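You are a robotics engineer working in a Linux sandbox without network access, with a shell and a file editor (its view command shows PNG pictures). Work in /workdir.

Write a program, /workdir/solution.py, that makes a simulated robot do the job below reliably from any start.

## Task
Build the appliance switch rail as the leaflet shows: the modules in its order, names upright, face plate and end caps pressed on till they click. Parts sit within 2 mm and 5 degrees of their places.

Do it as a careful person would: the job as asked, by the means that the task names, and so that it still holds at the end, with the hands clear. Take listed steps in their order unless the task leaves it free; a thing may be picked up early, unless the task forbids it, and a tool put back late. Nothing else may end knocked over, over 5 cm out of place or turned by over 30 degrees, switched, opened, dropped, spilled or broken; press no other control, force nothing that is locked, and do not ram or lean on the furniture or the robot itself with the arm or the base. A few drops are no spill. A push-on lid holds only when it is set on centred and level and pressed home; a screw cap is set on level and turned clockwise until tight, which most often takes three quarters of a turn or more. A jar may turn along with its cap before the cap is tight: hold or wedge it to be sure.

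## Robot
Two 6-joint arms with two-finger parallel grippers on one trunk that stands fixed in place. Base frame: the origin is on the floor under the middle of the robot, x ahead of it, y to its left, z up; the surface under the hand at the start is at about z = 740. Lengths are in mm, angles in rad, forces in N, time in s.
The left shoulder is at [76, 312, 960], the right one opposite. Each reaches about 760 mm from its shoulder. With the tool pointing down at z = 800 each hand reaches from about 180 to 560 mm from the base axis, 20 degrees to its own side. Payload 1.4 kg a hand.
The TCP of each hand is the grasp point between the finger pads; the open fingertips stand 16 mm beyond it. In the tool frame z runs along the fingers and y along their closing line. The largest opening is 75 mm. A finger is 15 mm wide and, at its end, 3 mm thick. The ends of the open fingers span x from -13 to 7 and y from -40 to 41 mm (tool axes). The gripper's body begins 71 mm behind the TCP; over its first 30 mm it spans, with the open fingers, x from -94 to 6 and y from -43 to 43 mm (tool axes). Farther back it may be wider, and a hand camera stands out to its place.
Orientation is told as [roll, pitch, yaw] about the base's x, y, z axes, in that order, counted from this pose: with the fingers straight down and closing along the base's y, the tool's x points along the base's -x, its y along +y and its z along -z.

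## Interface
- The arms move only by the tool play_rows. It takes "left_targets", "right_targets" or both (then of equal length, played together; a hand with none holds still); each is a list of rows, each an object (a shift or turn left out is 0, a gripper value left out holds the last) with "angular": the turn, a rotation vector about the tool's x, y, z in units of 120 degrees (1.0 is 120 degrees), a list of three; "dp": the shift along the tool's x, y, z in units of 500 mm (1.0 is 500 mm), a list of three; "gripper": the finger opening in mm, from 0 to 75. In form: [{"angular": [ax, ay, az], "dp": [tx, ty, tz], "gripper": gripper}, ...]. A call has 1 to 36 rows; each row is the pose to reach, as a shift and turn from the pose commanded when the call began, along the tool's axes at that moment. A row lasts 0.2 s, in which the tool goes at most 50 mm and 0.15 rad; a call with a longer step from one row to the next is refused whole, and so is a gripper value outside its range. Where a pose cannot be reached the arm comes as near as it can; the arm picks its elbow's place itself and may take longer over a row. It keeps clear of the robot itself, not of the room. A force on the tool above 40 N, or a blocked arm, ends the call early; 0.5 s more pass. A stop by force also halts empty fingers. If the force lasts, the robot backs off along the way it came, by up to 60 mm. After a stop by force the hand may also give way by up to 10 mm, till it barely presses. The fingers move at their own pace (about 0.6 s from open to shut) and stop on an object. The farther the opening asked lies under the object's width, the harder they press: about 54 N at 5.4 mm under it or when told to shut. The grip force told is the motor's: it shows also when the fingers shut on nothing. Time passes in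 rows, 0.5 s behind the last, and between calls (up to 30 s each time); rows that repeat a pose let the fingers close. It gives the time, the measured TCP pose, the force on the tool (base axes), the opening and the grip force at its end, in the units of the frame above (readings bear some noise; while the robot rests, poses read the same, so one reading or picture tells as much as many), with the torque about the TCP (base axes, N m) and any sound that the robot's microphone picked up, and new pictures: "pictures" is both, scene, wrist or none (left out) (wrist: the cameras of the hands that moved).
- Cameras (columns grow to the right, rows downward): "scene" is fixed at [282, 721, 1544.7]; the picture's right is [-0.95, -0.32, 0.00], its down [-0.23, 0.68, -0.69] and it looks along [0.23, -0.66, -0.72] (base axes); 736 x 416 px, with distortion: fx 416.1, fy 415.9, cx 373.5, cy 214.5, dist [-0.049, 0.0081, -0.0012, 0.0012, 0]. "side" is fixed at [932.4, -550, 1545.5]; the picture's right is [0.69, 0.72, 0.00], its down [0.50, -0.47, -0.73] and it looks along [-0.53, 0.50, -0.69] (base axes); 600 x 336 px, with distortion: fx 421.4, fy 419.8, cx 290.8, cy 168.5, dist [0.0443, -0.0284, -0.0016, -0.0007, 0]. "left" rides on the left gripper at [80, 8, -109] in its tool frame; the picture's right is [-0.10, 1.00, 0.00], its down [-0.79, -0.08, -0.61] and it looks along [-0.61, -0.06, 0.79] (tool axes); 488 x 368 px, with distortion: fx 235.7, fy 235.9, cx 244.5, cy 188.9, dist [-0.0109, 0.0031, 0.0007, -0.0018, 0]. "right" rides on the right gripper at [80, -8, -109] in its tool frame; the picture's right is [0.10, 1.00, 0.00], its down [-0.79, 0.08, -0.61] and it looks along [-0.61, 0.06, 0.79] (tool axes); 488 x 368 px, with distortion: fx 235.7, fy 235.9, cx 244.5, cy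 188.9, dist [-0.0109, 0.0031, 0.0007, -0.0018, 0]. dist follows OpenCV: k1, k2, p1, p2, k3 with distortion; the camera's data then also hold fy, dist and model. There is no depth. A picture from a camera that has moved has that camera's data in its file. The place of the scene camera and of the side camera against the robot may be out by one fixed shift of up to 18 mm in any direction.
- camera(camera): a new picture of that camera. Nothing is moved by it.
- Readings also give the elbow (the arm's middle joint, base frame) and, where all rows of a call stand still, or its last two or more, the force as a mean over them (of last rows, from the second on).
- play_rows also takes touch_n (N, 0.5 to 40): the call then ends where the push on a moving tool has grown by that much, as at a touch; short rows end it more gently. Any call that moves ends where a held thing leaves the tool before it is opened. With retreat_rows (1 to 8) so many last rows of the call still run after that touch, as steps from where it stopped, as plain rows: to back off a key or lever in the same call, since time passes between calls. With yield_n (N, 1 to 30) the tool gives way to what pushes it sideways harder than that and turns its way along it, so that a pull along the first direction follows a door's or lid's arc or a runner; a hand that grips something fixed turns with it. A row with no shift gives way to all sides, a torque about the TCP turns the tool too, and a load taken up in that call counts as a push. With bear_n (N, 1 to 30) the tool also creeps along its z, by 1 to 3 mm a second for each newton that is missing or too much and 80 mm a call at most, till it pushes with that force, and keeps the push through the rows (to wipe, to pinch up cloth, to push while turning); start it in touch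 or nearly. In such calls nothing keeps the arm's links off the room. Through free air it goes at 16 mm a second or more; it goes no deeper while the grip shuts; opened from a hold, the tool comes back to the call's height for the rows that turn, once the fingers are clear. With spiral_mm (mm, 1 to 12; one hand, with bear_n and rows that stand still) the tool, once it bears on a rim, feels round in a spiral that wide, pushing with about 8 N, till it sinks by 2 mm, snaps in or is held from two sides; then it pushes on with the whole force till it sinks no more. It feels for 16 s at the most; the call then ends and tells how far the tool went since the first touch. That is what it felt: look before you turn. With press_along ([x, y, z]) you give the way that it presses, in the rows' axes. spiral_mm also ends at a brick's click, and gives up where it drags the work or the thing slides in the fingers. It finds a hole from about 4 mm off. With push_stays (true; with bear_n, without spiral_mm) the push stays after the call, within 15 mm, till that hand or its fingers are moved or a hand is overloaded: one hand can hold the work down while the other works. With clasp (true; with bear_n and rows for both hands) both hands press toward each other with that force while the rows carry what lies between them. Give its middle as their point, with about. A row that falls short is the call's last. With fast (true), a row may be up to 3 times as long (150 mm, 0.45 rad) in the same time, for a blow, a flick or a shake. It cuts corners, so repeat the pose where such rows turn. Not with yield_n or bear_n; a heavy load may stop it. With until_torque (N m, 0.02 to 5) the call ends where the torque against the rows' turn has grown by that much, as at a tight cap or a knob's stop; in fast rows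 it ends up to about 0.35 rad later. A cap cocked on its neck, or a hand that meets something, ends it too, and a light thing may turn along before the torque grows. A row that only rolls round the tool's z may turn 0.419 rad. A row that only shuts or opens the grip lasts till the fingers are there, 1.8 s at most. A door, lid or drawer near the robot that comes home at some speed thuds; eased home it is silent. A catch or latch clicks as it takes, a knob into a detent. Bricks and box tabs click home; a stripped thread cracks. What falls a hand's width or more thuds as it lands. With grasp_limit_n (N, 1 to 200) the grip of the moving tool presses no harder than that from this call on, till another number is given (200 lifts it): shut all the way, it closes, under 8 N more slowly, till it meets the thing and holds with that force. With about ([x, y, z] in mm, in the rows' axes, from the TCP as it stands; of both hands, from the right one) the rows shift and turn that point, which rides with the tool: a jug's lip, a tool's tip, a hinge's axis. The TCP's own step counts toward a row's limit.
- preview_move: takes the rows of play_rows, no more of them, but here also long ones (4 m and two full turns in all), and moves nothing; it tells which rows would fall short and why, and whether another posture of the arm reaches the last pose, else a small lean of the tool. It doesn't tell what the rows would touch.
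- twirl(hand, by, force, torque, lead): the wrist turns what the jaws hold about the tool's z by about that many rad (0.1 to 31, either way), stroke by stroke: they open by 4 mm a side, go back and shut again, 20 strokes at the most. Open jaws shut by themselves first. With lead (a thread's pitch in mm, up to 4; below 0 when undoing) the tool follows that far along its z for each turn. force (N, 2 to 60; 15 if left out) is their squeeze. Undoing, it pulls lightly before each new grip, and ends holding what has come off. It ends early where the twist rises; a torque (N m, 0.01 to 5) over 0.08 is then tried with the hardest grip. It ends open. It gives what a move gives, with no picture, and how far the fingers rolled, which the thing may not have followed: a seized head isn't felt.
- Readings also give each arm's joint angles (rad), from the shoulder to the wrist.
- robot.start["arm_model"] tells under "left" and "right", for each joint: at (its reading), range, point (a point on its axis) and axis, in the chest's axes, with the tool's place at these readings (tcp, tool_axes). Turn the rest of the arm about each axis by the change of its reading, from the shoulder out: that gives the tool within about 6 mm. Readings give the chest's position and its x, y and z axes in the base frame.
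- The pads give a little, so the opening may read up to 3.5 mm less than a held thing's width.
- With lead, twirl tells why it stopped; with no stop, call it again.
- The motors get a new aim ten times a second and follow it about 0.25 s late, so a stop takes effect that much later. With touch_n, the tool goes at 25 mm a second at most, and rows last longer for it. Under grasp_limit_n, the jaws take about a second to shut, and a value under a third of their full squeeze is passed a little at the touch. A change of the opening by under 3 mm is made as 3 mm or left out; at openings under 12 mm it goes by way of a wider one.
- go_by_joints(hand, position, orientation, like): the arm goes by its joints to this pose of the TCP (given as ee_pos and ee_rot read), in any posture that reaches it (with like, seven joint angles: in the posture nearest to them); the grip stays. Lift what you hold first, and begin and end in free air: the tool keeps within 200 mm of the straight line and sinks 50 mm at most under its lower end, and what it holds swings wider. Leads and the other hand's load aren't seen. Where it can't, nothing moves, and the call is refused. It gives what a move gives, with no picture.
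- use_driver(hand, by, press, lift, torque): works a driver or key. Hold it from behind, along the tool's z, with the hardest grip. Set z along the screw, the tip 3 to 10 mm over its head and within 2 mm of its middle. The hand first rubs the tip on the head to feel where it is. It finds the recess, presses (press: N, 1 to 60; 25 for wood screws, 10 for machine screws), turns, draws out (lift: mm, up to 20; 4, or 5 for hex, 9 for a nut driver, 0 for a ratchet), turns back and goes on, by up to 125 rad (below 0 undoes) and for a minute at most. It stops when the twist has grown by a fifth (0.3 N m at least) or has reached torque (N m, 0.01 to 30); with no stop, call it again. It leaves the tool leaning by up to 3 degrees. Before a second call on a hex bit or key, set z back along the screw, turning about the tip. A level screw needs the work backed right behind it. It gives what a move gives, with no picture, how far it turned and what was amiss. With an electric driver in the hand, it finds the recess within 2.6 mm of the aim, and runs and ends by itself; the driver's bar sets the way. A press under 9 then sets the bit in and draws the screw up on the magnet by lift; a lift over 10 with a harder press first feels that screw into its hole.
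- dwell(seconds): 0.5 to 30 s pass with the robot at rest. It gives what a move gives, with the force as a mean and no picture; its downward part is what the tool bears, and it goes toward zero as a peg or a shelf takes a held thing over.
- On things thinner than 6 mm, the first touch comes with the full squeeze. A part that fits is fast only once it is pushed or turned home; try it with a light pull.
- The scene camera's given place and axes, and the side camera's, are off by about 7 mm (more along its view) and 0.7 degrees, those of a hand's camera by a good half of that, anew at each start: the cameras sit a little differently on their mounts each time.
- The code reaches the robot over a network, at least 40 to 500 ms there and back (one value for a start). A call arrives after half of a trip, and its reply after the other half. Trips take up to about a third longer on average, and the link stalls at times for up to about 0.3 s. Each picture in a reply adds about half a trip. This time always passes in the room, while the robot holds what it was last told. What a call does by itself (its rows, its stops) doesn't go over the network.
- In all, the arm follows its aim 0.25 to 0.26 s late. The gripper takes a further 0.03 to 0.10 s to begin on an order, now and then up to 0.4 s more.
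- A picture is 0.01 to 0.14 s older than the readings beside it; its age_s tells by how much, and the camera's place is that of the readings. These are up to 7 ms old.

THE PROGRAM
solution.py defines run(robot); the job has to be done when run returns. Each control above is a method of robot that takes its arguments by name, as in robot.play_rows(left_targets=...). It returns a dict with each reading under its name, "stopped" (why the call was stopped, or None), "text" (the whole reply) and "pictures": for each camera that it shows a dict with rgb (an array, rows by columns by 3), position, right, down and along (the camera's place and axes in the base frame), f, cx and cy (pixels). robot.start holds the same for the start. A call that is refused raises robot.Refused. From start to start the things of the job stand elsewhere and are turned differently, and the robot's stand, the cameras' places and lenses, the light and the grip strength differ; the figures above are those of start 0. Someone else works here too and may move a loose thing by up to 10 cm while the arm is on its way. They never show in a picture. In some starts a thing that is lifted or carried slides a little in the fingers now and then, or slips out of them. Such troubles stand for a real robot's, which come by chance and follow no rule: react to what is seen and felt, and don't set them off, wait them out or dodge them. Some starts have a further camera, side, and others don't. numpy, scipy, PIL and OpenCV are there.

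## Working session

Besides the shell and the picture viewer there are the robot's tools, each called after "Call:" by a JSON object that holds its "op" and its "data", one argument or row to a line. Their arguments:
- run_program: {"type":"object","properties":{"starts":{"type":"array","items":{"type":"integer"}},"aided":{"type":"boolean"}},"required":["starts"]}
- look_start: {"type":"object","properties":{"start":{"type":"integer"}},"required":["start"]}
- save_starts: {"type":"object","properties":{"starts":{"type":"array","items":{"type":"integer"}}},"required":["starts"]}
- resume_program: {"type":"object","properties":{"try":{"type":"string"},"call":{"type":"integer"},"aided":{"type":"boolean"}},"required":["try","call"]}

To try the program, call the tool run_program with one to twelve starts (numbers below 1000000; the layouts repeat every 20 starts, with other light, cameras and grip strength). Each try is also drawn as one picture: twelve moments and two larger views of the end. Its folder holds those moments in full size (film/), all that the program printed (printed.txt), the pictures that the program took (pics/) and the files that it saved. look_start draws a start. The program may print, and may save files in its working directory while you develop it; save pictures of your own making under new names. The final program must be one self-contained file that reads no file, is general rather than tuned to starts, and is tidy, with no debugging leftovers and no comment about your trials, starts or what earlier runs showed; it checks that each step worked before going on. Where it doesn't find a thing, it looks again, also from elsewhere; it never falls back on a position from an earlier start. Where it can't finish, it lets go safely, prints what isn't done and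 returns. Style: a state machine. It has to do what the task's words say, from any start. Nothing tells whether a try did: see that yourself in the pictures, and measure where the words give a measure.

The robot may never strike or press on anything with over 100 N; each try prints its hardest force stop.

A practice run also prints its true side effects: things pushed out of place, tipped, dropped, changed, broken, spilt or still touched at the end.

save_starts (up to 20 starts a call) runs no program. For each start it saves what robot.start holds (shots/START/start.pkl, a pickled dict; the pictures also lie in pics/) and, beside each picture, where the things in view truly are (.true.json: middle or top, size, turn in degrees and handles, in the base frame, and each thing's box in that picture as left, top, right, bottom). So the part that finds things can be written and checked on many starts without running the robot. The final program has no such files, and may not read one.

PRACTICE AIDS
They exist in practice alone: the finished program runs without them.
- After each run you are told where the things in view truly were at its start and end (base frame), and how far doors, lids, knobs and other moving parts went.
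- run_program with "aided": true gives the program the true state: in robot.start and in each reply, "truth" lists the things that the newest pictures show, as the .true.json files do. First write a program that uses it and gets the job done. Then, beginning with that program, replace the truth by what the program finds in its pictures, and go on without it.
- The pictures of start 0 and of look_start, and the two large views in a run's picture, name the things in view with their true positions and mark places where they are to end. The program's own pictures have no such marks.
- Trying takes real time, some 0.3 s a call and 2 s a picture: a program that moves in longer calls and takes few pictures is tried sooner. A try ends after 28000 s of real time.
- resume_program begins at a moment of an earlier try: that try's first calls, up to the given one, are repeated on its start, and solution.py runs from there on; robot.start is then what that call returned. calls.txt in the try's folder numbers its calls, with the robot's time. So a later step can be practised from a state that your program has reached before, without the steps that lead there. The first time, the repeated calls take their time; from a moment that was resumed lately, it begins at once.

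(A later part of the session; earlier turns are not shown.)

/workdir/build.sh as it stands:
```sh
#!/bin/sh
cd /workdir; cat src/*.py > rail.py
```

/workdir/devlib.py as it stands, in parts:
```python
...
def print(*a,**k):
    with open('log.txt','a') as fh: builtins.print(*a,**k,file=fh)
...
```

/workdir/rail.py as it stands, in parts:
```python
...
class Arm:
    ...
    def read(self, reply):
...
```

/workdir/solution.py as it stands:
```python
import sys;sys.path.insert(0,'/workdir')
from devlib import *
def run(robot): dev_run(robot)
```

```bash
cd /workdir; sed -n 760,1270p rail.py
```

```text
            J = J * scale[:, None]
            step = np.linalg.solve(J.T @ J + 20 * np.eye(6), J.T @ miss)
            J = J * ~((q <= low) & (step < 0) | (q >= high) & (step > 0))
            step = np.linalg.solve(J.T @ J + 20 * np.eye(6), J.T @ miss)
            if np.abs(step).max() < 2e-5:
                break
            q = np.clip(q + step * min(1, 0.3 / np.abs(step).max()), low, high)
        return q, np.linalg.norm(miss)

    def joints_for(self, T, q):
        """Joint readings at which the unloaded tool truly has the pose T, and the distance that remains."""
        offsets, base, tool = self.error[:6], self.error[12:15], self.error[15:21] + self.error[21:]
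        low, high = self.limits[0] + 0.04, self.limits[1] - 0.04
        low[2] = STRAIGHTEST_ELBOW
        q, miss = self.solve(pose(-base) @ T @ inverse(from_twist(tool)), q + offsets, low + offsets, high + offsets)
        return q - offsets, miss

    def ease(self, T):
        """How far a pose is from a straight elbow and from the joints' stops; 0 if it is out of reach."""
        q, miss = self.joints_for(T, self.zero)
        return 0.0 if miss > 0.5 else min(q[2], 0.1 + 4 * np.abs(self.limits - q).min())

    def eased(self, T):
        """The pose T, leaning outward as far as is needed to reach it with ease."""
        outward = (T[:3, 3] - self.pivots[0]) * (1, 1, 0)
        axis = np.cross(outward / np.linalg.norm(outward), Z)
        best = 0.0, T
        for lean in range(0, 40, 3):
            leaning = about(T[:3, 3], turn(axis, lean)) @ T
            ease = self.ease(leaning)
            if ease > EASY:
                return leaning
            if ease > best[0] + 0.05:
                best = ease, leaning
        return best[1]

    def correct(self, step):
        self.error += step
        self.locate()

    def locate(self):
        self.links = self.q - self.slack - (FLEX + self.error[6:12]) * self.load
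        T, self.jacobian = self.forward(self.links + self.error[:6])
        self.tool = pose(self.error[12:15]) @ T @ from_twist(self.error[15:21] + self.error[21:])

    @property
    def camera(self):
        return self.tool @ self.mount

    def camera_jacobian(self):
        """Twist of the camera in its own frame for a change of each error term."""
        to_tool = adjoint(pose(R=self.tool[:3, :3].T))
        joints = to_tool @ self.jacobian
        return adjoint(inverse(self.mount)) @ np.hstack([joints, -joints * self.load, to_tool[:, :3], np.eye(6), np.eye(6)])

    def call(self, control, **arguments):
        """Calls the robot and listens: a part snaps when it latches and pops when it comes loose."""
        reply = control(**arguments)
        for line in reply["text"].split("\n"):
            if line.startswith("heard"):
                self.clicks += line.count("snap") - line.count("pop")
        return reply

    def read(self, reply):
        roll, pitch, yaw = np.degrees(reply[self.side + "_ee_rot"])
        self.reading = pose(reply[self.side + "_ee_pos"]) @ turn(Z, yaw) @ turn(Y, pitch) @ turn(X, roll) @ DOWN
        self.q = self.solve(self.reading, np.array(reply[self.side + "_joint angles"])[JOINTS])[0]
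        stretch = self.ordered - self.q - self.sag
        self.load = stretch - np.clip(stretch, -self.lag, self.lag)
        self.opening = reply[self.side + "_grip_width"]
        self.force = np.array(reply[self.side + "_ft_force"])
        self.reply = reply
        self.locate()

    def play(self, orders, grip=None):
        """Sends joint orders as rows."""
        steps = [self.ordered]
        for order in orders:
            distance, angle = gap(self.forward(steps[-1])[0], self.forward(order)[0])
            count = int(max(distance / 45, angle / 8)) + 1
            steps.extend(np.linspace(steps[-1], order, count + 1)[1:])
        for first in range(1, len(steps), 36):
            chunk, origin = steps[first:first + 36], inverse(self.forward(self.ordered)[0])
            twists = [to_twist(origin @ self.forward(order)[0]) for order in chunk]
            rows = [{"dp": list(t[:3] / 500), "angular": list(t[3:] / np.radians(120))} for t in twists]
            if grip is not None:
                rows = [dict(row, gripper=float(grip)) for row in rows]
            reply = self.call(self.robot.play_rows, **{self.side + "_targets": rows})
            for order in chunk:
                q = np.clip(self.q, order - self.sag - self.lag, order - self.sag + self.lag)
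                self.q, self.slack = q, np.clip(self.slack + q - self.q, -BACKLASH, BACKLASH)
            self.ordered = chunk[-1]
            self.read(reply)
            if reply["stopped"]:
                self.ordered, self.adrift = self.q, True
                self.read(reply)
                raise Trouble(f"the {self.side} arm was stopped: {reply['stopped']}")

    def follow(self, poses, forces=None, grip=None):
        """Leads the tool through true poses, one a row, pushing with the given forces."""
        links, orders = self.links, []
        way = np.clip((self.ordered - self.q - self.sag) / self.lag, -1, 1)
        slack = self.slack
        for k, T in enumerate(poses):
            previous, (links, miss) = links, self.joints_for(T, links)
            if miss > 25:
                raise Trouble(f"the {self.side} hand can't reach {T[:3, 3].round()}")
            way = np.clip(way + (links - previous) / (0.1 * self.lag), -1, 1)
            slack = np.clip(slack + (links - previous) * 10, -BACKLASH, BACKLASH)
            q = links + slack
            orders.append(q + self.sag + way * self.lag)
            if forces is not None:
                orders[-1] += (1 + FLEX) * (self.forward(q)[1].T @ forces[k]) / STIFFNESS
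        self.play(orders, grip)
        if forces is None and not self.adrift:
            miss = np.clip(q - self.q, -0.02, 0.02) * (np.abs(way) > 0.9)
            self.sag += 0.4 * miss
            self.lag = np.clip(self.lag + 0.15 * miss * way, 0.4 * FRICTION_LAG, 2 * FRICTION_LAG)

    def move(self, *waypoints, pace=35.0, grip=None):
        """Moves through free air along straight lines and eases into the last pose."""
        poses, start = [], self.tool
        for T in waypoints:
            distance, angle = gap(start, T)
            length = max(distance / pace, angle / min(6.5, pace / 3), 0.5)
            shares = np.arange(1, int(length) + 2) / (int(length) + 1)
            if T is waypoints[-1]:
                last = 1 - 1 / len(shares)
                shares = np.r_[shares[:-1], 1 - (1 - last) * np.array([0.4, 0.12, 0.02, 0])]
            poses += [blend(start, T, share) for share in shares]
            start = T
        self.follow(poses, grip=grip)

    def grip(self, opening):
        self.play([self.ordered] * 3, opening)

    def bear(self, force):
        """Presses straight down with a force."""
        aim, before = self.forward(self.ordered)[0], self.force[2]
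        reply = self.call(self.robot.play_rows, **{self.side + "_targets": [{"dp": [0.0, 0.0, 0.0]}] * 10},
                          bear_n=force, press_along=list(aim[:3, :3].T @ -Z))
        height = self.reading[2, 3]
        self.read(reply)
        J = self.forward(self.q)[1]
        stiffness = np.linalg.inv((J / STIFFNESS) @ J.T)[2, 2]
        crept = height - self.reading[2, 3] + (self.force[2] - before) / stiffness
        self.ordered = self.q if reply["stopped"] else self.solve(shift(z=-crept) @ aim, self.ordered)[0]
        self.read(reply)
        self.adrift = True

    def settle(self):
        """After a press the robot's aim is known only roughly; a move by the joints sets it anew."""
        if self.adrift:
            reply = self.call(self.robot.go_by_joints, hand=self.side, position=self.reply[self.side + "_ee_pos"],
                              orientation=self.reply[self.side + "_ee_rot"], like=self.reply[self.side + "_joint angles"])
            self.ordered, self.adrift = self.q, False
            self.read(reply)

    def snap(self):
        view = View(self.call(self.robot.camera, camera=self.side)["pictures"][self.side])
        view.hide_gripper(finger_outlines(self.side, self.opening), self.mount)
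        view.T = self.camera
        return view

    def look(self, touching=False):
        """Takes a picture and brings the filter up to date with it."""
        view = self.snap()
        distance, angle = gap(self.last_look, self.tool)
        keep = np.exp(-distance / 200 - angle / 50 - (0.5 if touching else 0.06))
        self.belief.fade(self, keep, np.diag(ERROR_SPREAD[-6:] ** 2) * (1 - keep ** 2))
        self.locate()
        for part in self.belief.parts:
            if part.holder:
                self.belief.loosen(part, in_grip(part, 0.05, 0.12, 0.1, 0.4))
            elif part.kind != "board" and not part.base:
                self.belief.loosen(part, spread6(0.08, 0, 0, np.degrees(0.05 / part.shape.radius)))
        self.belief.observe(self, view, [self.held] if touching else [])
        self.last_look = self.tool
        return view


# --------------------------------------------------------------------------- finding things


def find_board(view):
    """The board's pose from a fixed camera, and how well its outline fits, from 0 to 1."""
    step, half, band = 5.0, (500.0, 800.0), 20.0
    best = 0.0, None
    wood = view.wood()
    xs, ys = (np.abs(np.arange(-h - band, h + band + 1, step)) - h for h in BOARD_HALF)
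    beyond = np.maximum(xs[:, None], ys[None])
    inner, outer = (beyond < 0) & (beyond >= -band), beyond > 0
    template = (inner / inner.sum() - outer / outer.sum()).astype(np.float32)
    for yaw in np.arange(-90, 90, 1.0):
        plane = shift(500, 0, BOARD_Z) @ turn(Z, yaw)
        flat, shown = view.flatten(plane, half, step, wood)
        _, fit, _, (column, row) = cv2.minMaxLoc(cv2.matchTemplate(flat * shown, template, cv2.TM_CCORR))
        if fit > best[0]:
            best = fit, plane @ shift(*(np.array([row, column]) * step + BOARD_HALF + band - half))
    return best


# Tints against pale grey.
TINTS = {"red": (1.07, -0.2, -0.4), "yellow": (0.2, -1.0, -0.05), "green": (-0.58, -0.64, -0.18),
         "blue": (-0.3, 0.55, -0.24), "pale": (0.02, -0.03, 0.0), "dark": (0.0, 0.02, -0.27),
         "wood": (0.13, -0.23, -0.04), "brown": (0.17, -0.24, -0.4)}


def colours_at(view, points):
    return view.sample(view.project(points)[None], view.rgb)[0].astype(float)


def colour_of(view, part, parts):
    """Name of the colour that the part's faces have in the picture; the board's wood sets the white."""
    index, shape = view.visible(part, parts), part.shape
    rays = carry(inverse(part.world), view.T[:3, 3]) - shape.points[index]
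    normals = shape.normals[index]
    facing = np.einsum("nkj,nj->nk", normals, rays) > 0.3 * np.linalg.norm(rays, axis=1, keepdims=True)
    if part.kind == "cap":
        facing &= normals[..., 2] > 0.9
    inside = (shape.points[index, None] - 2.5 * normals[:, ::-1])[facing]
    if len(inside) < 10 or view.wood_tint is None:
        return None
    seen = tint(np.median(colours_at(view, carry(part.world, inside)), axis=0)) - view.wood_tint + TINTS["wood"]
    name = min(TINTS, key=lambda name: np.linalg.norm(seen - TINTS[name]))
    # The black caps gleam on top; the pale modules and the trough's inside are dark in the shade.
    return {("cap", "pale"): "dark", ("module", "dark"): "pale", ("trough", "dark"): "pale"}.get((part.kind, name), name)


def likely_places(view, shape, rest, plane, half, count):
    """Poses on a patch of the plane in which the shape's top outline fits the picture, best first."""
    step, pad = 1.5, int(shape.radius / 3) + 1
    points, along = carry(rest, shape.points), shape.along @ rest[:3, :3].T
    top = ((shape.normals @ rest[2, :3]).max(1) > 0.9) & (np.abs(along[:, 2]) < 0.2)
    top &= points[:, 2] > points[top, 2].max() - 7
    some = np.random.default_rng(0).permutation(np.flatnonzero(top))[:100]
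    points, along = points[some], along[some]
    flat, shown = view.flatten(plane @ shift(z=np.median(points[:, 2])), half, step, view.image)
    maps = [cv2.dilate(np.where(shown, strength, np.float32(0.1)), np.ones((3, 3)))[::2, ::2] for strength in edge_strengths(flat)]
    rows, columns = maps[0].shape
    maps = np.pad(np.array(maps), ((0, 0), (pad, pad), (pad, pad)), constant_values=0.1)
    best, best_yaw = np.zeros((2, rows, columns), np.float32)
    turned = 180 if np.allclose(rest[:3, :3], np.diag(np.diag(rest)[:3])) else 360
    for yaw in np.arange(-turned / 2, turned / 2, np.degrees(3 / shape.radius)):
        R = turn(Z, yaw)[:3, :3]
        cells = np.round((points @ R.T)[:, :2] / (2 * step)).astype(int) + pad
        directions = direction_of((along @ R.T)[:, :2] * (1, -1))
        fit = sum(maps[k, row:row + rows, column:column + columns] for k, (row, column) in zip(directions, cells))
        best_yaw[fit > best] = yaw
        best = np.maximum(best, fit)
    peaks = np.argwhere(best == cv2.dilate(best, np.ones((3, 3))))
    peaks = peaks[np.argsort(-best[tuple(peaks.T)])[:count]]
    return [plane @ shift(*(peak * 2 * step - half)) @ turn(Z, best_yaw[tuple(peak)]) @ rest for peak in peaks]


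def fit_part(view, part, parts, high):
    """Shifts the part till its edges fit the picture, and returns how well they do, from 0 to 1."""
    M = adjoint(inverse(view.T) @ pose(carry(part.T, part.shape.centre)))
    cov = M @ spread6(2.0, high, 0.1, np.degrees(2.5 / part.shape.radius)) @ M.T
    part.T = view.T @ from_twist(view.search([part], parts, cov, 300)) @ inverse(view.T) @ part.T
    index = view.visible(part, parts)
    if len(index) < 0.25 * len(part.shape.points):
        return 0.0
    _, uv, normal, _ = view.edges(inverse(view.T) @ part.T, part.shape.points[index], part.shape.along[index])
    offset, weight = view.find_edges(uv, normal, 1.1)
    good = weight * (np.abs(offset) < 1)
    if part.shape.radius < 100:
        return good.mean()
    stretch = np.digitize(part.shape.points[index, 1], (-100, 100))
    return np.mean([(good[stretch == k].sum() + 1) / ((stretch == k).sum() + 4) for k in range(3)])


def overlap(a, b, margin):
    """Whether two parts, seen from above, come within the margin of each other."""
    rectangles = []
    for part in (a, b):
        centre, (width, length), angle = cv2.minAreaRect(carry(part.world, part.shape.points)[:, :2].astype(np.float32))
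        rectangles.append((centre, (width + margin, length + margin), angle))
    return cv2.rotatedRectangleIntersection(*rectangles)[0] != cv2.INTERSECT_NONE


def candidates(view, kind, rest, plane, half, parts, high):
    """Parts of this kind that the picture may show on a patch of the plane, each with its match."""
    found = []
    for T in likely_places(view, SHAPES[kind], rest, plane, half, 10 if kind in LONG else 60):
        part = Part(kind, T)
        if not any(overlap(part, other, 8 if other.kind in LONG else -6) for other in parts):
            part.match = fit_part(view, part, parts + [part], high)
            if part.match > 0.4:
                part.colour = colour_of(view, part, parts + [part])
                found.append(part)
    return found


def gland_side(views, trough):
    """1 if the black gland is at the trough's +y end, -1 if at the other, None if an end isn't in view."""
    darkness = []
    for end in (1, -1):
        points = carry(trough.T, [(x, end * y, 20) for x in (-3, 0, 3) for y in (156, 160, 164)])
        shown = [view for view in views if view.clear(view.project(points)).all()]
        if not shown:
            return None
        darkness.append(np.median([np.median(colours_at(view, points)) for view in shown]))
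    return 1 if darkness[0] < darkness[1] else -1


def upside_down(view, module):
    """Whether a coloured module shows its white window, which belongs above the name, on its -x side."""
    def whiteness(side):
        points = [(side * x, y, MODULE_HIGH) for x in (8.5, 9.5, 10.5) for y in (-3, -1, 1, 3)]
        return np.median(colours_at(view, carry(module.T, points)).min(1))

    return whiteness(-1) > 1.25 * whiteness(1)


def leaflet_drawing():
    """How dark the leaflet draws the rail from above, and the map from this picture's pixels to mm."""
    x, y = np.meshgrid(np.arange(-48, 49.0, 3), np.arange(-180, 190.0, 3), indexing="ij")
    body = (np.abs(x) < 26) & (np.abs(y) < 151)
    caps, gland = body & (np.abs(y) > 126), (np.abs(x) < 8) & (np.abs(y - 161) < 10)
    ink = (0.45 * body + 0.55 * caps + gland).astype(np.float32)
    return cv2.GaussianBlur(ink, (0, 0), 1.0), np.array([[0, 3, -48], [3, 0, -180], [0, 0, 1.0]])


def mapped(H, points):
    return cv2.perspectiveTransform(np.array([points], float), H)


def find_drawing(view, ink):
    """The map from the rail's mm to the pixels of its drawing on the leaflet; None unless all of it is in view."""
    smooth = cv2.GaussianBlur(ink, (0, 0), 2.0)
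    blots = np.argwhere((smooth == cv2.dilate(smooth, np.ones((7, 7)))) & (smooth > 0.6) & (view.mask == 0))[:, ::-1]
    template, to_mm = leaflet_drawing()
    border, slots = list(product((-45, 45), np.linspace(-170, 170, 11))), list(product([0], SLOT_Y))
    best = 0.9, None
    for a, b in permutations(blots, 2):
        along = (a - b) / (2 * CAP_Y)
        H = np.r_[np.c_[(along[1], -along[0]), along, (a + b) / 2], [Z]]
        paper, drawn = (view.sample(mapped(H, points), ink) for points in (border, slots))
        if 55 < np.linalg.norm(a - b) < 170 and np.median(paper) < 0.1 and drawn.min() > 0.2:
            try:
                fit, H = cv2.findTransformECC(template, ink, (H @ to_mm).astype(np.float32), cv2.MOTION_HOMOGRAPHY,
                                              (cv2.TERM_CRITERIA_COUNT | cv2.TERM_CRITERIA_EPS, 30, 1e-4), None, 1)
            except cv2.error:
                continue
            H = H @ np.linalg.inv(to_mm)
            if fit > best[0] and view.clear(mapped(H, border)).all():
                best = fit, H
    return best[1]


def read_leaflet(view):
    """What goes into each slot, from the gland on; None if the picture doesn't show it clearly."""
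    rgb = cv2.GaussianBlur(view.rgb, (0, 0), 1.0)
    shade = tint(rgb) - tint(cv2.morphologyEx(cv2.GaussianBlur(rgb, (0, 0), 1.5), cv2.MORPH_CLOSE, np.ones((31, 31))))
    ink = -shade[..., 2] / 0.3
    H = find_drawing(view, ink)
    if H is None:
        return None
    hues = np.array([TINTS[name][:2] for name in COLOURS])
    hues /= np.linalg.norm(hues, axis=1, keepdims=True)
    strength = view.sample(mapped(H, [(0, y) for y in SLOT_Y]), shade)[0][:, :2] @ hues.T
    slots = dict(zip(strength.argmax(0), COLOURS))
    clarity = strength.max(0).min() - np.abs(np.delete(strength, list(slots), 0)).max()
    gland, far_end = view.sample(mapped(H, [(0, 161), (0, -161)]), ink)[0]
    if len(slots) < len(COLOURS) or clarity < 0.25 or gland < far_end + 0.5:
        return None
    return [slots.get(slot, "pale") for slot in range(len(SLOT_Y))]
# --------------------------------------------------------------------------- choosing grasps

# For each kind: the fingertips' place, the hand's yaw, its tilts in order of liking (degrees),
# the part's width there and the opening. All are for the left hand; the right one is its mirror image.
FITTING = {"grid": ((1, 0, 7), 0, (31, 34, 37), 61.1, 75),
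           "module": ((0, 0, 36), -90, (10, 5, 14, 0, 18, 21), 30, 46),
           "plate": ((0, 0, 5), -90, (12, 16, 20), 54, 70),
           "cap": ((0, 0, 14.5), -90, (15, 10, 5, 20), 53, 70)}
CARRYING = {"grid": ((1, 56, 7), 0, (33, 36, 39), 61.1, 75),
            "module": ((0, 0, 36), 0, (15, 25, 35), 21, 37),
            "plate": ((-2, 103, 9.5), 0, (33, 36, 39), 43.85, 58),
            "cap": ((0, 0, 16), 0, (15, 25, 35), 23, 39)}
PRESSING = {"plate": ((0, -5, PLATE_HIGH), -90, (12, 16, 20), 0, 40),
            "cap": ((0, -5, CAP_HIGH), -90, (15, 10, 5, 20), 0, 26)}
AMPLE, SCANT = 0.85, 0.48


def raised(T, height):
    return shift(z=height) @ T


class Grasp:
    """Where an arm's tool stands in a part's frame, and how wide the part is there."""

    def __init__(self, arm, tip, yaw, tilt, width, opening, cost):
        self.arm, self.tip, self.width, self.opening, self.cost = arm, np.array(tip, float), width, opening, cost
        self.T = pose(tip) @ pointing(yaw, tilt) @ pose(-FINGER_TIP)

    def ease(self, T):
        """How easily the arm holds a part so at the pose T."""
        return min(AMPLE, self.arm.ease(raised(T @ self.T, 10)))

    def free(self, T, others):
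        """Whether the open hand keeps off the other parts while the part has the pose T."""
        points = carry(T @ self.T, hand_points(self.opening))
        for other in others:
            local = carry(inverse(other.world), points)
            if np.any(np.all((local > other.shape.low - 1.5) & (local < other.shape.high + 1.5), axis=1)):
                return False
        return True


def hand_points(opening):
    """Points on the fingers, the gripper's body and the camera, in the tool frame."""
    points = list(product((-94, -70, -45, -20, 6), (-43, -20, 0, 20, 43), (-71, -101)))
    points += product((70, 95), (-25, 0, 25), (-97, -121))
    for z, share, side in product((16.3, 10, 3, -5, -15, -30, -45), np.linspace(0, 1, 5), (1, -1)):
        back, thick = -5.3 - 0.88 * (16.3 - z), np.interp(z, (-53, -11, 16.3), (25, 7.4, 3))
        points.append((6 + share * (back - 6), side * (opening / 2 + thick + share * (3 - thick)), z))
    return points


def grasps(table, kind, arms, turned=0):
    tip, yaw, tilts, width, opening = table[kind]
    return [Grasp(arm, carry(turn(Z, turned), np.multiply(tip, (1, arm.sign, 1))), yaw * arm.sign + turned, tilt, width, opening, 0.025 * rank)
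            for arm in arms for rank, tilt in enumerate(tilts)]


class Plan:
    """A part, how to grip it, and where to stand it if it can't go straight to its seat."""

    def __init__(self, merit, part, grasp, spot=None):
        self.merit, self.part, self.grasp, self.spot = merit, part, grasp, spot


def direct_plans(part, seat, arms, others):
    for grasp in grasps(FITTING, part.kind, arms):
        ease = min(grasp.ease(part.T), grasp.ease(seat))
        if ease > SCANT and grasp.free(part.T, others):
            yield Plan(ease - grasp.cost, part, grasp)


def free_spots(part, others, board):
    """Poses in which the part can stand on the table in front of the board."""
    places = product((170, -170), (0,)) if part.kind in LONG else product((-55, 0, 55, -120, 120), range(-135, 181, 45))
    spots = [board.T @ shift(-BOARD_HALF[0] - 53, y, TABLE_Z - BOARD_Z) @ turn(Z, yaw) for y, yaw in places]
    return [spot for spot in spots if not any(overlap(Part(part.kind, spot), other, 15) for other in others)]


def relay_plans(part, seat, arms, others, board):
    """Ways to stand the part on a free spot, such that it can be fitted from there."""
    def usable(choice, T):
        eases = [(grasp.ease(T), grasp) for grasp in choice if grasp.free(T, others)]
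        return [(ease, grasp) for ease, grasp in eases if ease > STRAIGHTEST_ELBOW]

    firsts = usable([grasp for table in (FITTING, CARRYING) for turned in (0, 180) for grasp in grasps(table, part.kind, arms, turned)], part.T)
    seconds = [grasp for grasp in grasps(FITTING, part.kind, arms) if grasp.ease(seat) > SCANT]
    for spot in free_spots(part, others, board):
        onward = max((ease - grasp.cost for ease, grasp in usable(seconds, spot)), default=0)
        if onward > EASY:
            distance, angle = gap(part.T, spot)
            for ease, grasp in firsts:
                ease = min(ease, grasp.ease(spot))
                if ease > STRAIGHTEST_ELBOW and grasp.free(spot, others):
                    yield Plan(ease + onward - grasp.cost - distance / 5000 - angle / 1000, part, grasp, spot)


# --------------------------------------------------------------------------- handling

FAINT_MATCH = 0.5
# Height of a carried part's underside; it allows for the arm sagging on the way.
CARRY_Z = TABLE_Z + 105


def travel(arm, goal, height, grip=None):
    """Goes to goal by way of the given height of the TCP."""
    def over(T):
        return arm.eased(raised(T, max(0.0, height - T[2, 3])))

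    waypoints = [over(T) for T in (arm.tool, goal) if T[2, 3] < height - 3]
    if arm.held and arm.tool[2, 3] < height - 30:
        waypoints.insert(0, arm.eased(raised(arm.tool, 14)))
    if np.linalg.norm(arm.tool[:2, 3] - goal[:2, 3]) < 10 and gap(arm.tool, goal)[1] < 15:
        waypoints = []
    arm.move(*waypoints, arm.eased(goal), grip=grip)


def back_off(arm, height=35):
    arm.move(arm.eased(raised(arm.tool, height)), pace=14)
    arm.settle()


def home_in(arm, goal, tolerance, part):
    """Moves and looks till the tool is at goal(), which each look may change."""
    for _ in range(4):
        arm.move(goal(), pace=14)
        view = arm.look()
        if part.match < FAINT_MATCH:
            raise Lost(part)
        distance, angle = gap(arm.tool, goal())
        if distance < tolerance and angle < 1.5:
            break
    if distance > tolerance + 2.5:
        raise Trouble(f"the {arm.side} hand doesn't get into place with the {part.name}")
    return view


def approach(arm, part, grasp):
    """Brings the open hand over a part and returns the picture from there."""
    travel(arm, raised(part.T @ grasp.T, 35), 860, grip=grasp.opening)
    view = arm.look()
    if part.match < FAINT_MATCH:
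        raise Lost(part)
```

```bash
cd /workdir; sed -n 1270,1769p rail.py
```

```text
        raise Lost(part)
    if gap(arm.tool, raised(part.T @ grasp.T, 35))[0] > 5:
        view = home_in(arm, lambda: arm.eased(raised(part.T @ grasp.T, 25)), 3.0, part)
    return view


def take(arm, part, grasp):
    """Lowers the hand onto a part and grips it."""
    home_in(arm, lambda: part.T @ grasp.T, 2.2, part)
    arm.grip(0)
    if arm.opening < 5:
        raise Lost(part)
    if abs(arm.opening - grasp.width + 1) > 3.5:
        raise Trouble(f"the fingers didn't close on the {part.name}")
    held = inverse(arm.tool) @ part.T
    closing = held[:3, :3] @ grasp.T[:3, 1]
    middle = carry(held, grasp.tip)
    part.T = shift(y=-middle[1]) @ about(middle, pose(R=rotation(np.cross(closing, Y)))) @ held
    part.holder, arm.held = arm, part
    arm.belief.enter(part, in_grip(part, 0.4, 0.6, 0.4, 0.8))


def bring(arm, T):
    """Carries the held part over the others to the pose T."""
    part = arm.held
    travel(arm, T @ inverse(part.T), CARRY_Z + arm.tool[2, 3] - part.world[2, 3])
    arm.belief.loosen(part, in_grip(part, 0.1, 0.8, 0.2, 1.2))
    arm.look()


def hover(arm, goal, tolerance):
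    """Holds the part at goal() over the rail, and makes sure that the rail is there."""
    part = arm.held
    home_in(arm, lambda: goal() @ inverse(part.T), tolerance, part)
    rail = [other for other in arm.belief.parts if other.kind == "trough" or other.base]
    if mean_match(rail) < FAINT_MATCH:
        raise Lost(next(other for other in rail if not other.base))


def note_resting(arm, height, cov):
    """From now on the held part is taken to rest below the hand, level and at this height."""
    part, now = arm.held, arm.held.world
    part.T, part.holder, arm.held = shift(now[0, 3], now[1, 3], height) @ turn(Z, heading(now)), None, None
    arm.belief.enter(part, cov)


def let_go(arm, opening, rest):
    """Opens the fingers and backs off; the part stays on a level support at the height of the pose rest."""
    note_resting(arm, rest[2, 3], spread6(1.0, 0.2, 0.1, np.degrees(0.7 / arm.held.shape.radius)))
    arm.grip(opening)
    back_off(arm)
    arm.look()


def lead(arm, stages, pushed=(0, 0, 0)):
    """Leads the held part, or else the tool, through (pose, force, rows) stages."""
    handle = arm.held.T if arm.held else np.eye(4)
    start, pushed = arm.tool @ handle, np.asarray(pushed, float)
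    poses, forces = [], []
    for T, force, rows in stages:
        for share in np.arange(1, rows + 1) / rows:
            poses.append(blend(start, T, share) @ inverse(handle))
            push = pushed + (force - pushed) * share
            forces.append(np.r_[push, np.cross(carry(poses[-1], FINGER_TIP) - poses[-1][:3, 3], push)])
        start, pushed = T, force
    arm.follow(poses, forces)


def cornered(mouth, corner, back, height, roll, pitch):
    """A part's pose with its corner lowest, drawn back from the mouth's corner by (x, y) mm."""
    side = np.sign(corner)
    lean = turn(Y, side[0] * roll) @ turn(X, -side[1] * pitch)
    return mouth @ shift(-side[0] * back[0], -side[1] * back[1], height) @ about(corner, lean)


def set_down(arm, T, opening):
    """Stands the held part on the table."""
    part = arm.held
    bring(arm, raised(T, 15))
    lead(arm, [(raised(T, 2), 0 * Z, 3), (raised(T, -2), -1.5 * Z, 3), (raised(T, -2), -1.5 * Z, 1)])
    lead(arm, [(part.world, 0 * Z, 2)])
    let_go(arm, opening, T)


def fit_grid(arm, seat, end):
    """Dips one corner of the grid into the trough, draws it against the walls and levels it."""
    corner = np.array([23.5, 125 * arm.sign, 0])

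    def at(back, height, roll, pitch):
        return cornered(seat() @ shift(z=GRID_SINK), corner, back, height, roll, pitch)

    bring(arm, at((4, 5), 30, 0, 0))
    hover(arm, lambda: at((4, 5), 5, 8, 1.2), 2.0)
    across, along = (seat()[:3, :3] * np.sign(corner)).T[:2]
    lead(arm, [(at((4, 5), -5, 8, 1.2), -1.5 * Z, 5), (at((4, 0), -5, 8, 1.2), 4 * along - 1.5 * Z, 5),
               (at((4, 0), -5, 8, -0.3), 4 * along - 2 * Z, 4), (at((0, 0), -5, 8, 0), 3 * (across + along) - 2 * Z, 5),
               (at((0, 0), -6, 0, 0), 3 * (across + along - Z), 5), (seat(), -7 * Z, 4), (seat(), -Z, 4)])


def fit_module(arm, seat, end):
    """Dips one corner of the module into its window, draws it into the window's corner and levels it."""
    corner = np.array([-17.6, 10.7 * arm.sign, 0])

    def at(back, height, roll, pitch):
        return cornered(seat() @ shift(z=MODULE_SINK), corner, (back, back), height, roll, pitch)

    bring(arm, at(4.5, 24, 6, 9))
    hover(arm, lambda: at(4.5, 5, 6, 9), 1.8)
    inward = seat()[:3, :3] @ np.sign(corner)
    lead(arm, [(at(4.5, -4, 6, 9), -1.5 * Z, 4), (at(4, -4, 6, 9), -2 * Z, 1), (at(0, -5, 6, 9), 2.5 * inward - 2 * Z, 5),
               (at(0, -8, 4, 6), 2 * inward - 2 * Z, 3), (at(0, -12, 0, 0), inward - 2 * Z, 3),
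               (seat(), -2 * Z, 4), (seat(), -6 * Z, 2), (seat(), -Z, 3)])


def fit_plate(arm, seat, end):
    """Leans the plate so that the near edges of its windows slip down beside the modules' heads first."""
    def at(back, height, roll):
        return seat() @ shift(-back, 0, 12.2 + height) @ about((-15.7, 0, 11.5), turn(Y, -roll))

    bring(arm, at(2.5, 22, 8))
    hover(arm, lambda: at(2.5, 4, 8), 1.2)
    across, along = seat()[:3, :2].T
    touching = at(2.5, -3, 8)
    lead(arm, [(at(2.5, -2, 8), -Z, 4), (touching, 2.5 * along - 2 * Z, 3), (touching, -2.5 * along - 2 * Z, 6),
               (touching, 2.5 * along - 2 * Z, 6), (touching, -2 * Z, 3), (at(0, -4, 8), 3 * across - 2 * Z, 5),
               (at(0, -6, 0), 2 * across - 3 * Z, 5), (at(0, -8, 0), -2.5 * across - 3 * Z, 5), (seat(), -3 * Z, 4)])


def fit_cap(arm, seat, end):
    """Stands the cap on its pins and zigzags it along the face plate's end till they drop into their holes."""
    def at(back, out, height):
        return seat() @ shift(back, out * end, PIN_LONG + height)

    bring(arm, at(4, 1.5, 20))
    hover(arm, lambda: at(4, 1.5, 5), 2.0)
    across, outward = seat()[:3, 0], end * seat()[:3, 1]
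    zigzag = [(at(back, 1.75 * side - 0.25, -3), 2 * side * outward - 0.7 * across - 2.5 * Z, 4)
              for back, side in zip(range(4, -5, -1), cycle((-1, 1)))]
    lead(arm, [(at(4, 1.5, -2), -Z, 4), *zigzag, (at(0, 0, -5), -2.5 * Z, 4), (at(0, 0, -9), -3 * Z, 4)])


def press_on(arm, part, grasp):
    """Pushes a part down with the fingertips, harder if it doesn't click, and backs off."""
    travel(arm, raised(part.world @ grasp.T, 22), 860, grip=grasp.opening)
    home_in(arm, lambda: raised(part.world @ grasp.T, 13), 1.8, part)
    touching, clicks, pushed = part.world @ grasp.T, arm.clicks, -18 * Z
    lead(arm, [(touching, -1.5 * Z, 5), (touching, pushed, 8), (touching, pushed, 2)])
    if arm.clicks == clicks:
        arm.bear(29)
        pushed = -25 * Z
    lead(arm, [(arm.tool, 0 * Z, 6), (arm.tool, 0 * Z, 1)], pushed)
    back_off(arm)
    arm.look()


# --------------------------------------------------------------------------- the job

FIT = {"grid": fit_grid, "module": fit_module, "plate": fit_plate, "cap": fit_cap}
SEAT_Z = {"grid": TROUGH_HIGH - GRID_SINK, "module": TROUGH_HIGH - GRID_SINK + GRID_HIGH - MODULE_SINK,
          "plate": TROUGH_HIGH, "cap": TROUGH_HIGH - PIN_LONG}
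# How far above its seat a part stays when it hasn't gone in.
PERCH = {"grid": GRID_SINK, "module": MODULE_SINK, "plate": 12.2, "cap": PIN_LONG}
# For each kind, the plainest first: the least match that counts as found, and the height of its rack on the board.
FINDING = {"trough": (0.74, 0), "grid": (0.62, 8), "plate": (0.66, 8), "cap": (0.76, 2), "module": (0.46, 0)}
# Places of the TCP in the board's frame, y toward the arm's own side, and the hand's tilt in degrees.
OVERVIEW = (-150, 20, 175, 24)
VIEWPOINTS = [(-165, 250, 200, 24), (-110, 300, 150, 22), OVERVIEW]
MORE_VIEWPOINTS = [(-70, 340, 140, 24), (-120, 170, 150, 20), (-90, 0, 150, 28), (-200, 100, 170, 12), (-200, 330, 170, 12)]
# The arm, its y in the board's frame, and the hand's yaw and tilt in degrees.
LEAFLET_VIEWS = [("left", -20, -14, 57), ("left", -20, -32, 62), ("left", 20, 8, 62), ("left", 0, -10, 52),
                 ("right", -80, 0, 58), ("right", -150, -10, 55), ("left", 130, 0, 55)]
MOST_SETBACKS = 10


class GiveUp(Exception):
    """The job can't be finished."""


class Step:
    """A part of some kind and colour that belongs at y along the trough."""

    def __init__(self, kind, colour, y=0.0):
        self.kind, self.colour, self.y = kind, colour, y
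        self.name, self.place = name_of(kind, colour), shift(0, y, SEAT_Z[kind])


class Job:
    """The state machine: each state is a method that returns the next state.

    find_board, survey, read_leaflet; then for each step choose, pick, fit, release, check, press and
    tick_off; at last inspect. A setback leads through recover to the state noted in resume.
    """

    def __init__(self, robot):
        self.robot, self.belief = robot, Belief()
        self.arms = [Arm(robot, side, self.belief) for side in ("left", "right")]
        self.board = self.plan = self.trouble = self.gland = self.steps = self.last_seen = None
        self.missing, self.setbacks, self.resume = list(KIT), 0, self.find_board

    def run(self):
        state = self.find_board
        while state:
            if state in (self.survey, self.choose, self.check):
                self.resume = state
            try:
                state = state()
            except (Trouble, self.robot.Refused) as trouble:
                print(f"Setback: {trouble}")
                self.trouble = trouble
                self.setbacks += 1
                state = self.recover if self.setbacks <= MOST_SETBACKS else self.give_up
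            except GiveUp as reason:
                print(f"Giving up: {reason}")
                state = self.give_up

    # ----- helpers

    @property
    def trough(self):
        return next(part for part in self.belief.parts if part.kind == "trough")

    @property
    def fitted(self):
        return [part for part in self.belief.parts if part.base]

    @property
    def latched(self):
        """Whether one more part has clicked home than those that are ticked off."""
        return sum(arm.clicks for arm in self.arms) > sum(part.kind in PRESSING for part in self.fitted)

    def others(self, part=None):
        return [other for other in self.belief.parts if other not in (part, self.board)]

    def seat(self, step):
        return self.trough.T @ step.place

    def park(self, arm):
        rest = shift(330, 330 * arm.sign, 960) @ pointing(0, 0)
        if gap(arm.tool, rest)[0] > 40:
            travel(arm, rest, 900)

    def use(self, arm):
        """Makes room for an arm."""
        if arm is not self.arm:
            self.park(self.arm)
        self.arm = arm
        arm.settle()
        return arm

    def look_from(self, arm, x, y, z, tilt):
        travel(self.use(arm), self.board.T @ shift(x, y * arm.sign, z) @ pointing(0, tilt), 880, grip=None if arm.held else 75)
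        return arm.look()

    def discover(self, views, x, y, half, astray):
        """Takes in the missing parts that the pictures show around a place in the board's frame."""
        for kind, (least, rack) in FINDING.items():
            if all(kind != wanted for wanted, _ in self.missing):
                continue
            found = []
            for view, height in product(views, {rack, 0, TABLE_Z - BOARD_Z} if astray else [rack]):
                high = 1.5 if height > 0 else 0.3
                for part in candidates(view, kind, np.eye(4), self.board.T @ shift(x, y, height), half, self.others(), high):
                    on_board = np.all(np.abs((inverse(self.board.T) @ part.T)[:2, 3]) < BOARD_HALF)
                    if part.match > least and on_board == (height >= 0):
                        found.append((part, high))
            for part, high in sorted(found, key=lambda entry: -entry[0].match):
                if (kind, part.colour) in self.missing and not any(overlap(part, other, -3) for other in self.others()):
                    self.missing.remove((kind, part.colour))
                    self.belief.enter(part, spread6(3.0, high, 0.2, np.degrees(2.5 / part.shape.radius)))
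            if kind in LONG and any(kind == wanted for wanted, _ in self.missing):
                break
        self.belief.observe(self.arm, views[-1])
        if self.gland is None and ("trough", "pale") not in self.missing:
            self.gland = gland_side(views, self.trough)
            if self.gland is None:
                self.lose(self.trough)

    def mistaken(self, view, part):
        """Whether a picture shows that a small loose part isn't what or where it is thought to be."""
        if part.base or part.holder or part.kind in LONG or part.seen < 60:
            return False
        return part.match < FAINT_MATCH or colour_of(view, part, self.belief.parts) in {"pale", *COLOURS} - {part.colour}

    def lose(self, part):
        self.last_seen = (inverse(self.board.T) @ part.world)[:2, 3]
        if part.holder:
            part.T, part.holder.held, part.holder = part.world, None, None
        self.belief.forget(part)
        self.missing.append((part.kind, part.colour))

    def note_drop(self, part):
        """A part that fell over its seat should rest on the rail; elsewhere it has to be searched for."""
        seat, perch = self.seat(self.steps[0]), PERCH[part.kind]
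        if self.plan.spot is None and np.linalg.norm((part.world - seat)[:2, 3]) < 25:
            note_resting(part.holder, seat[2, 3] + perch / 2, spread6(4, perch / 2, 4, np.degrees(4 / part.shape.radius)))
        else:
            self.lose(part)

    def take_stock(self, lost):
        """After a setback, gives up what is no longer sure."""
        held = self.arm.held
        if held and self.arm.opening < self.plan.grasp.width - 6:
            self.note_drop(held)
        elif lost and lost.kind == "trough" and self.fitted:
            self.belief.loosen(lost, spread6(8, 0, 0, 2))
        elif lost and lost is not held:
            self.lose(lost)
        elif held and self.setbacks > 1:
            self.belief.loosen(held, nudged(held) / 4)

    def obstacles(self, part):
        """The other parts, except those that this one rests on."""
        return [other for other in self.others(part) if not overlap(part, other, -6)]

    def best_plan(self, step):
        """The best way to bring a fitting part to its seat, or else nearer to it."""
        parts = [part for part in self.others() if (part.kind, part.colour) == (step.kind, step.colour) and not part.base]
        seat = self.seat(step)
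        plans = [plan for part in parts for plan in direct_plans(part, seat, self.arms, self.obstacles(part))]
        plans = plans or [plan for part in parts for plan in relay_plans(part, seat, self.arms, self.others(part), self.board)]
        if not plans:
            raise GiveUp(f"no hand can get at the {step.name}")
        return max(plans, key=lambda plan: plan.merit)

    # ----- states

    def find_board(self):
        pictures = self.robot.start["pictures"]
        for name in ("scene", "side", "scene"):
            if name in pictures:
                fit, T = find_board(View(pictures[name]))
                if fit > 0.35:
                    self.board = Part("board", T)
                    self.belief.anchor(self.board, self.arms, 14, 1.2)
                    return self.survey
                for arm in self.arms:
                    self.park(self.use(arm))
                pictures = {**pictures, **self.robot.camera(camera="scene")["pictures"]}
        raise GiveUp("the board with the kit isn't to be seen")

    def survey(self):
        views = [self.look_from(arm, *viewpoint) for arm in self.arms[::-1] for viewpoint in VIEWPOINTS]
        self.discover(views, 0, 0, np.add(BOARD_HALF, 10), False)
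        return self.choose

    def search(self):
        """Looks for what is missing: first around where it was, then all over."""
        if self.last_seen is not None:
            x, y = self.last_seen
            for dx, dy in ((-40, 0), (-70, 90), (-70, -90), (-130, 0)):
                arm = self.arms[int(y + dy < -30)]
                view = self.look_from(arm, np.clip(x + dx, -240, -50), np.clip(y + dy, -400, 400) * arm.sign, 135, 14)
                self.discover([view], x, y, (170, 170), True)
                if not self.missing:
                    return self.choose
        for viewpoint, arm in product(MORE_VIEWPOINTS + VIEWPOINTS, self.arms):
            view = self.look_from(arm, *viewpoint)
            for part in self.others():
                if self.mistaken(view, part):
                    self.lose(part)
            self.discover([view], -50, 0, np.add(BOARD_HALF, 100), True)
            if not self.missing:
                return self.choose
        raise GiveUp("can't find: " + ", ".join(name_of(*thing) for thing in self.missing))

    def read_leaflet(self):
        for side, y, yaw, tilt in LEAFLET_VIEWS:
            arm = self.use(self.arms[side == "right"])
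            travel(arm, self.board.T @ shift(100, y, 130) @ pointing(yaw, tilt), 880, grip=75)
            order = read_leaflet(arm.snap())
            if order:
                modules = [Step("module", colour, y * self.gland) for colour, y in zip(order, SLOT_Y)]
                modules.sort(key=lambda step: step.colour not in COLOURS)
                self.steps = [Step("grid", "dark"), *modules, Step("plate", "pale"), Step("cap", "dark", CAP_Y), Step("cap", "dark", -CAP_Y)]
                return self.choose
        raise GiveUp("the leaflet can't be read")

    def choose(self):
        if self.missing:
            return self.search
        if self.steps is None:
            return self.read_leaflet
        if not self.steps:
            return self.inspect
        if self.plan and self.plan.part.holder:
            self.use(self.plan.grasp.arm)
            return self.fit if self.plan.spot is None else self.put_aside
        if not self.fitted:
            # Later the rail would be in the way of a far reach for the face plate.
            self.plan = self.best_plan(next(step for step in self.steps if step.kind == "plate"))
            if self.plan.spot is not None:
                return self.pick
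        self.plan = self.best_plan(self.steps[0])
        return self.pick

    def pick(self):
        part, grasp = self.plan.part, self.plan.grasp
        arm = self.use(grasp.arm)
        view = approach(arm, part, grasp)
        if self.mistaken(view, part):
            raise Lost(part)
        if part.colour in COLOURS and upside_down(view, Part("module", part.T @ turn(Z, 90 - 90 * self.gland))):
            part.T = part.T @ turn(Z, 180)
            self.belief.enter(part, spread6(1.5, 0.3, 0.2, 2))
            return self.choose
        take(arm, part, grasp)
        return self.fit if self.plan.spot is None else self.put_aside

    def put_aside(self):
        set_down(self.arm, self.plan.spot, self.plan.grasp.opening)
        return self.choose

    def fit(self):
        arm, step, part = self.arm, self.steps[0], self.plan.part
        FIT[step.kind](arm, lambda: self.seat(step), np.sign(step.y))
        arm.look(touching=True)
        off = to_twist(inverse(self.seat(step)) @ part.world)
        if not self.latched and (off[2] > (5 if step.kind == "cap" else 4) or np.linalg.norm(off[:2]) > 5):
            raise Trouble(f"the {step.name} didn't go in")
        return self.release

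    def release(self):
        self.belief.loosen(self.trough, spread6(0.5, 0, 0, 0.1))
        let_go(self.arm, 42 if self.steps[0].kind == "module" else self.plan.grasp.opening, self.seat(self.steps[0]))
        return self.check

    def check(self):
        """Makes sure that the part has stayed in its seat, if need be from a second viewpoint."""
        step, part = self.steps[0], self.plan.part

        def seated():
            distance, angle = gap(part.T, self.seat(step))
            return part.match > FAINT_MATCH and distance < 4 and angle < 6

        if not seated():
            self.belief.loosen(part, nudged(part))
            self.look_from(self.arm, *OVERVIEW)
            if not seated() and not self.latched:
                self.resume = self.choose
                raise Lost(part)
        return self.press if step.kind in PRESSING else self.tick_off

    def press(self):
        """Presses on the part till it clicks, and then on earlier ones in case one of them has come loose."""
        for part in [self.plan.part] * 2 + [part for part in self.fitted if part.kind in PRESSING]:
            if not self.latched:
                choice = grasps(PRESSING, part.kind, sorted(self.arms, key=lambda arm: arm is not self.arm))
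                grasp = max(choice, key=lambda grasp: grasp.ease(part.world) - grasp.cost)
                press_on(self.use(grasp.arm), part, grasp)
        if not self.latched:
            self.resume = self.choose
            raise Trouble(f"the {self.plan.part.name} didn't click")
        return self.tick_off

    def tick_off(self):
        self.belief.attach(self.plan.part, self.trough, self.steps.pop(0).place)
        self.setbacks = 0
        return self.choose

    def inspect(self):
        self.look_from(self.arm, *OVERVIEW)
        doubtful = [part.name for part in self.fitted if part.seen > 20 and part.match < FAINT_MATCH]
        self.park(self.arm)
        print("The rail is built." + (f" Not seen clearly in place: {', '.join(doubtful)}." if doubtful else ""))

    def recover(self):
        """Backs away from what went wrong and takes the work up again."""
        arm = self.arm
        if arm.held and self.latched:
            return self.release
        if self.resume == self.choose:
            self.take_stock(self.trouble.part if isinstance(self.trouble, Lost) else None)
            if self.plan and not arm.held:
                arm.grip(self.plan.grasp.opening)
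        if arm.tool[2, 3] < 870:
            back_off(arm, 40)
        arm.settle()
        if self.board and self.setbacks % 3 == 0:
            self.belief.loosen(arm, np.diag((0.1 * ERROR_SPREAD) ** 2))
            self.look_from(arm, *OVERVIEW)
        return self.check if self.latched else self.resume

    def give_up(self):
        """Stands a held part on the table, clears the hands and tells what is left."""
        for arm in self.arms:
            try:
                if arm.held:
                    grasp = self.plan.grasp
                    spots = free_spots(arm.held, self.others(arm.held), self.board)
                    set_down(self.use(arm), max(spots, key=grasp.ease, default=arm.held.world), grasp.opening)
                self.park(arm)
            except (Trouble, self.robot.Refused) as trouble:
                print(f"The {arm.side} hand isn't clear: {trouble}")
        left = ["the whole rail"] if self.steps is None else [step.name for step in self.steps]
        print("Not done: " + (", ".join(left) or "the last look"))


def run(robot):
    Job(robot).run()
```

```bash
cd /workdir; printf '\n\n' >> src/f_find.py; ./build.sh; python3 - <<'E'
import ast,re,collections
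s=open('rail.py').read()
t=ast.parse(s)
defs=[]
for n in ast.walk(t):
    if isinstance(n,(ast.FunctionDef,ast.ClassDef)): defs.append(n.name)
for n in t.body:
    if isinstance(n,ast.Assign):
        for x in ast.walk(n):
            if isinstance(x,ast.Name) and isinstance(x.ctx,ast.Store): defs.append(x.id)
    if isinstance(n,(ast.Import,ast.ImportFrom)):
        defs+= [a.asname or a.name for a in n.names]
c=collections.Counter(re.findall(r'\w+',s))
print([d for d in set(defs) if c[d]<2])
for f in ast.walk(t):
    if isinstance(f,ast.FunctionDef):
        st={x.id for x in ast.walk(f) if isinstance(x,ast.Name) and isinstance(x.ctx,ast.Store)}|{a.arg for a in f.args.args}
        ld={x.id for x in ast.walk(f) if isinstance(x,ast.Name) and isinstance(x.ctx,ast.Load)}
        u=st-ld-{'_','self'}
        if u: print(f.name,u)
print(max(len(l) for l in s.split('\n')), re.findall(r'open\(|pickle|truth|imwrite|np\.save',s))
print(re.findall(r'\n{4,}',s).__len__())
E
grep -n -B3 -A1 '^# -----' rail.py | grep -v '^--' | awk -F'[-:]' '{print}' | cut -c1-60 | sed -n 1,60p
```

```text
[]
fit_grid {'end'}
fit_module {'end'}
fit_plate {'end'}
144 []
0
12-import numpy as np
13-from scipy.optimize import minimize
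14-
15:# -------------------------------------------------------
16-
94-    return turn(Z, yaw) @ turn(Y, -tilt) @ DOWN
95-
96-
97:# -------------------------------------------------------
98-# Part frames: x across the rail, y along it toward the g
249-        self.T = self.T @ from_twist(step)
250-
251-
252:# ------------------------------------------------------
253-
511-    return mount
512-
513-
514:# ------------------------------------------------------
515-
694-        self.cov = (cov + cov.T) / 2
695-
696-
697:# ------------------------------------------------------
698-
938-        return view
939-
940-
941:# ------------------------------------------------------
942-
1127-    return [slots.get(slot, "pale") for slot in range(l
1128-
1129-
1130:# -----------------------------------------------------
1131-
1224-                    yield Plan(ease + onward - grasp.co
1225-
1226-
1227:# -----------------------------------------------------
1228-
1424-    arm.look()
1425-
1426-
1427:# -----------------------------------------------------
1428-
```

```bash
cd /workdir; cp rail.py solution.py; cp rail.py final_v1.py; python3 -c "import solution; print('ok')"
```

```text
ok
```

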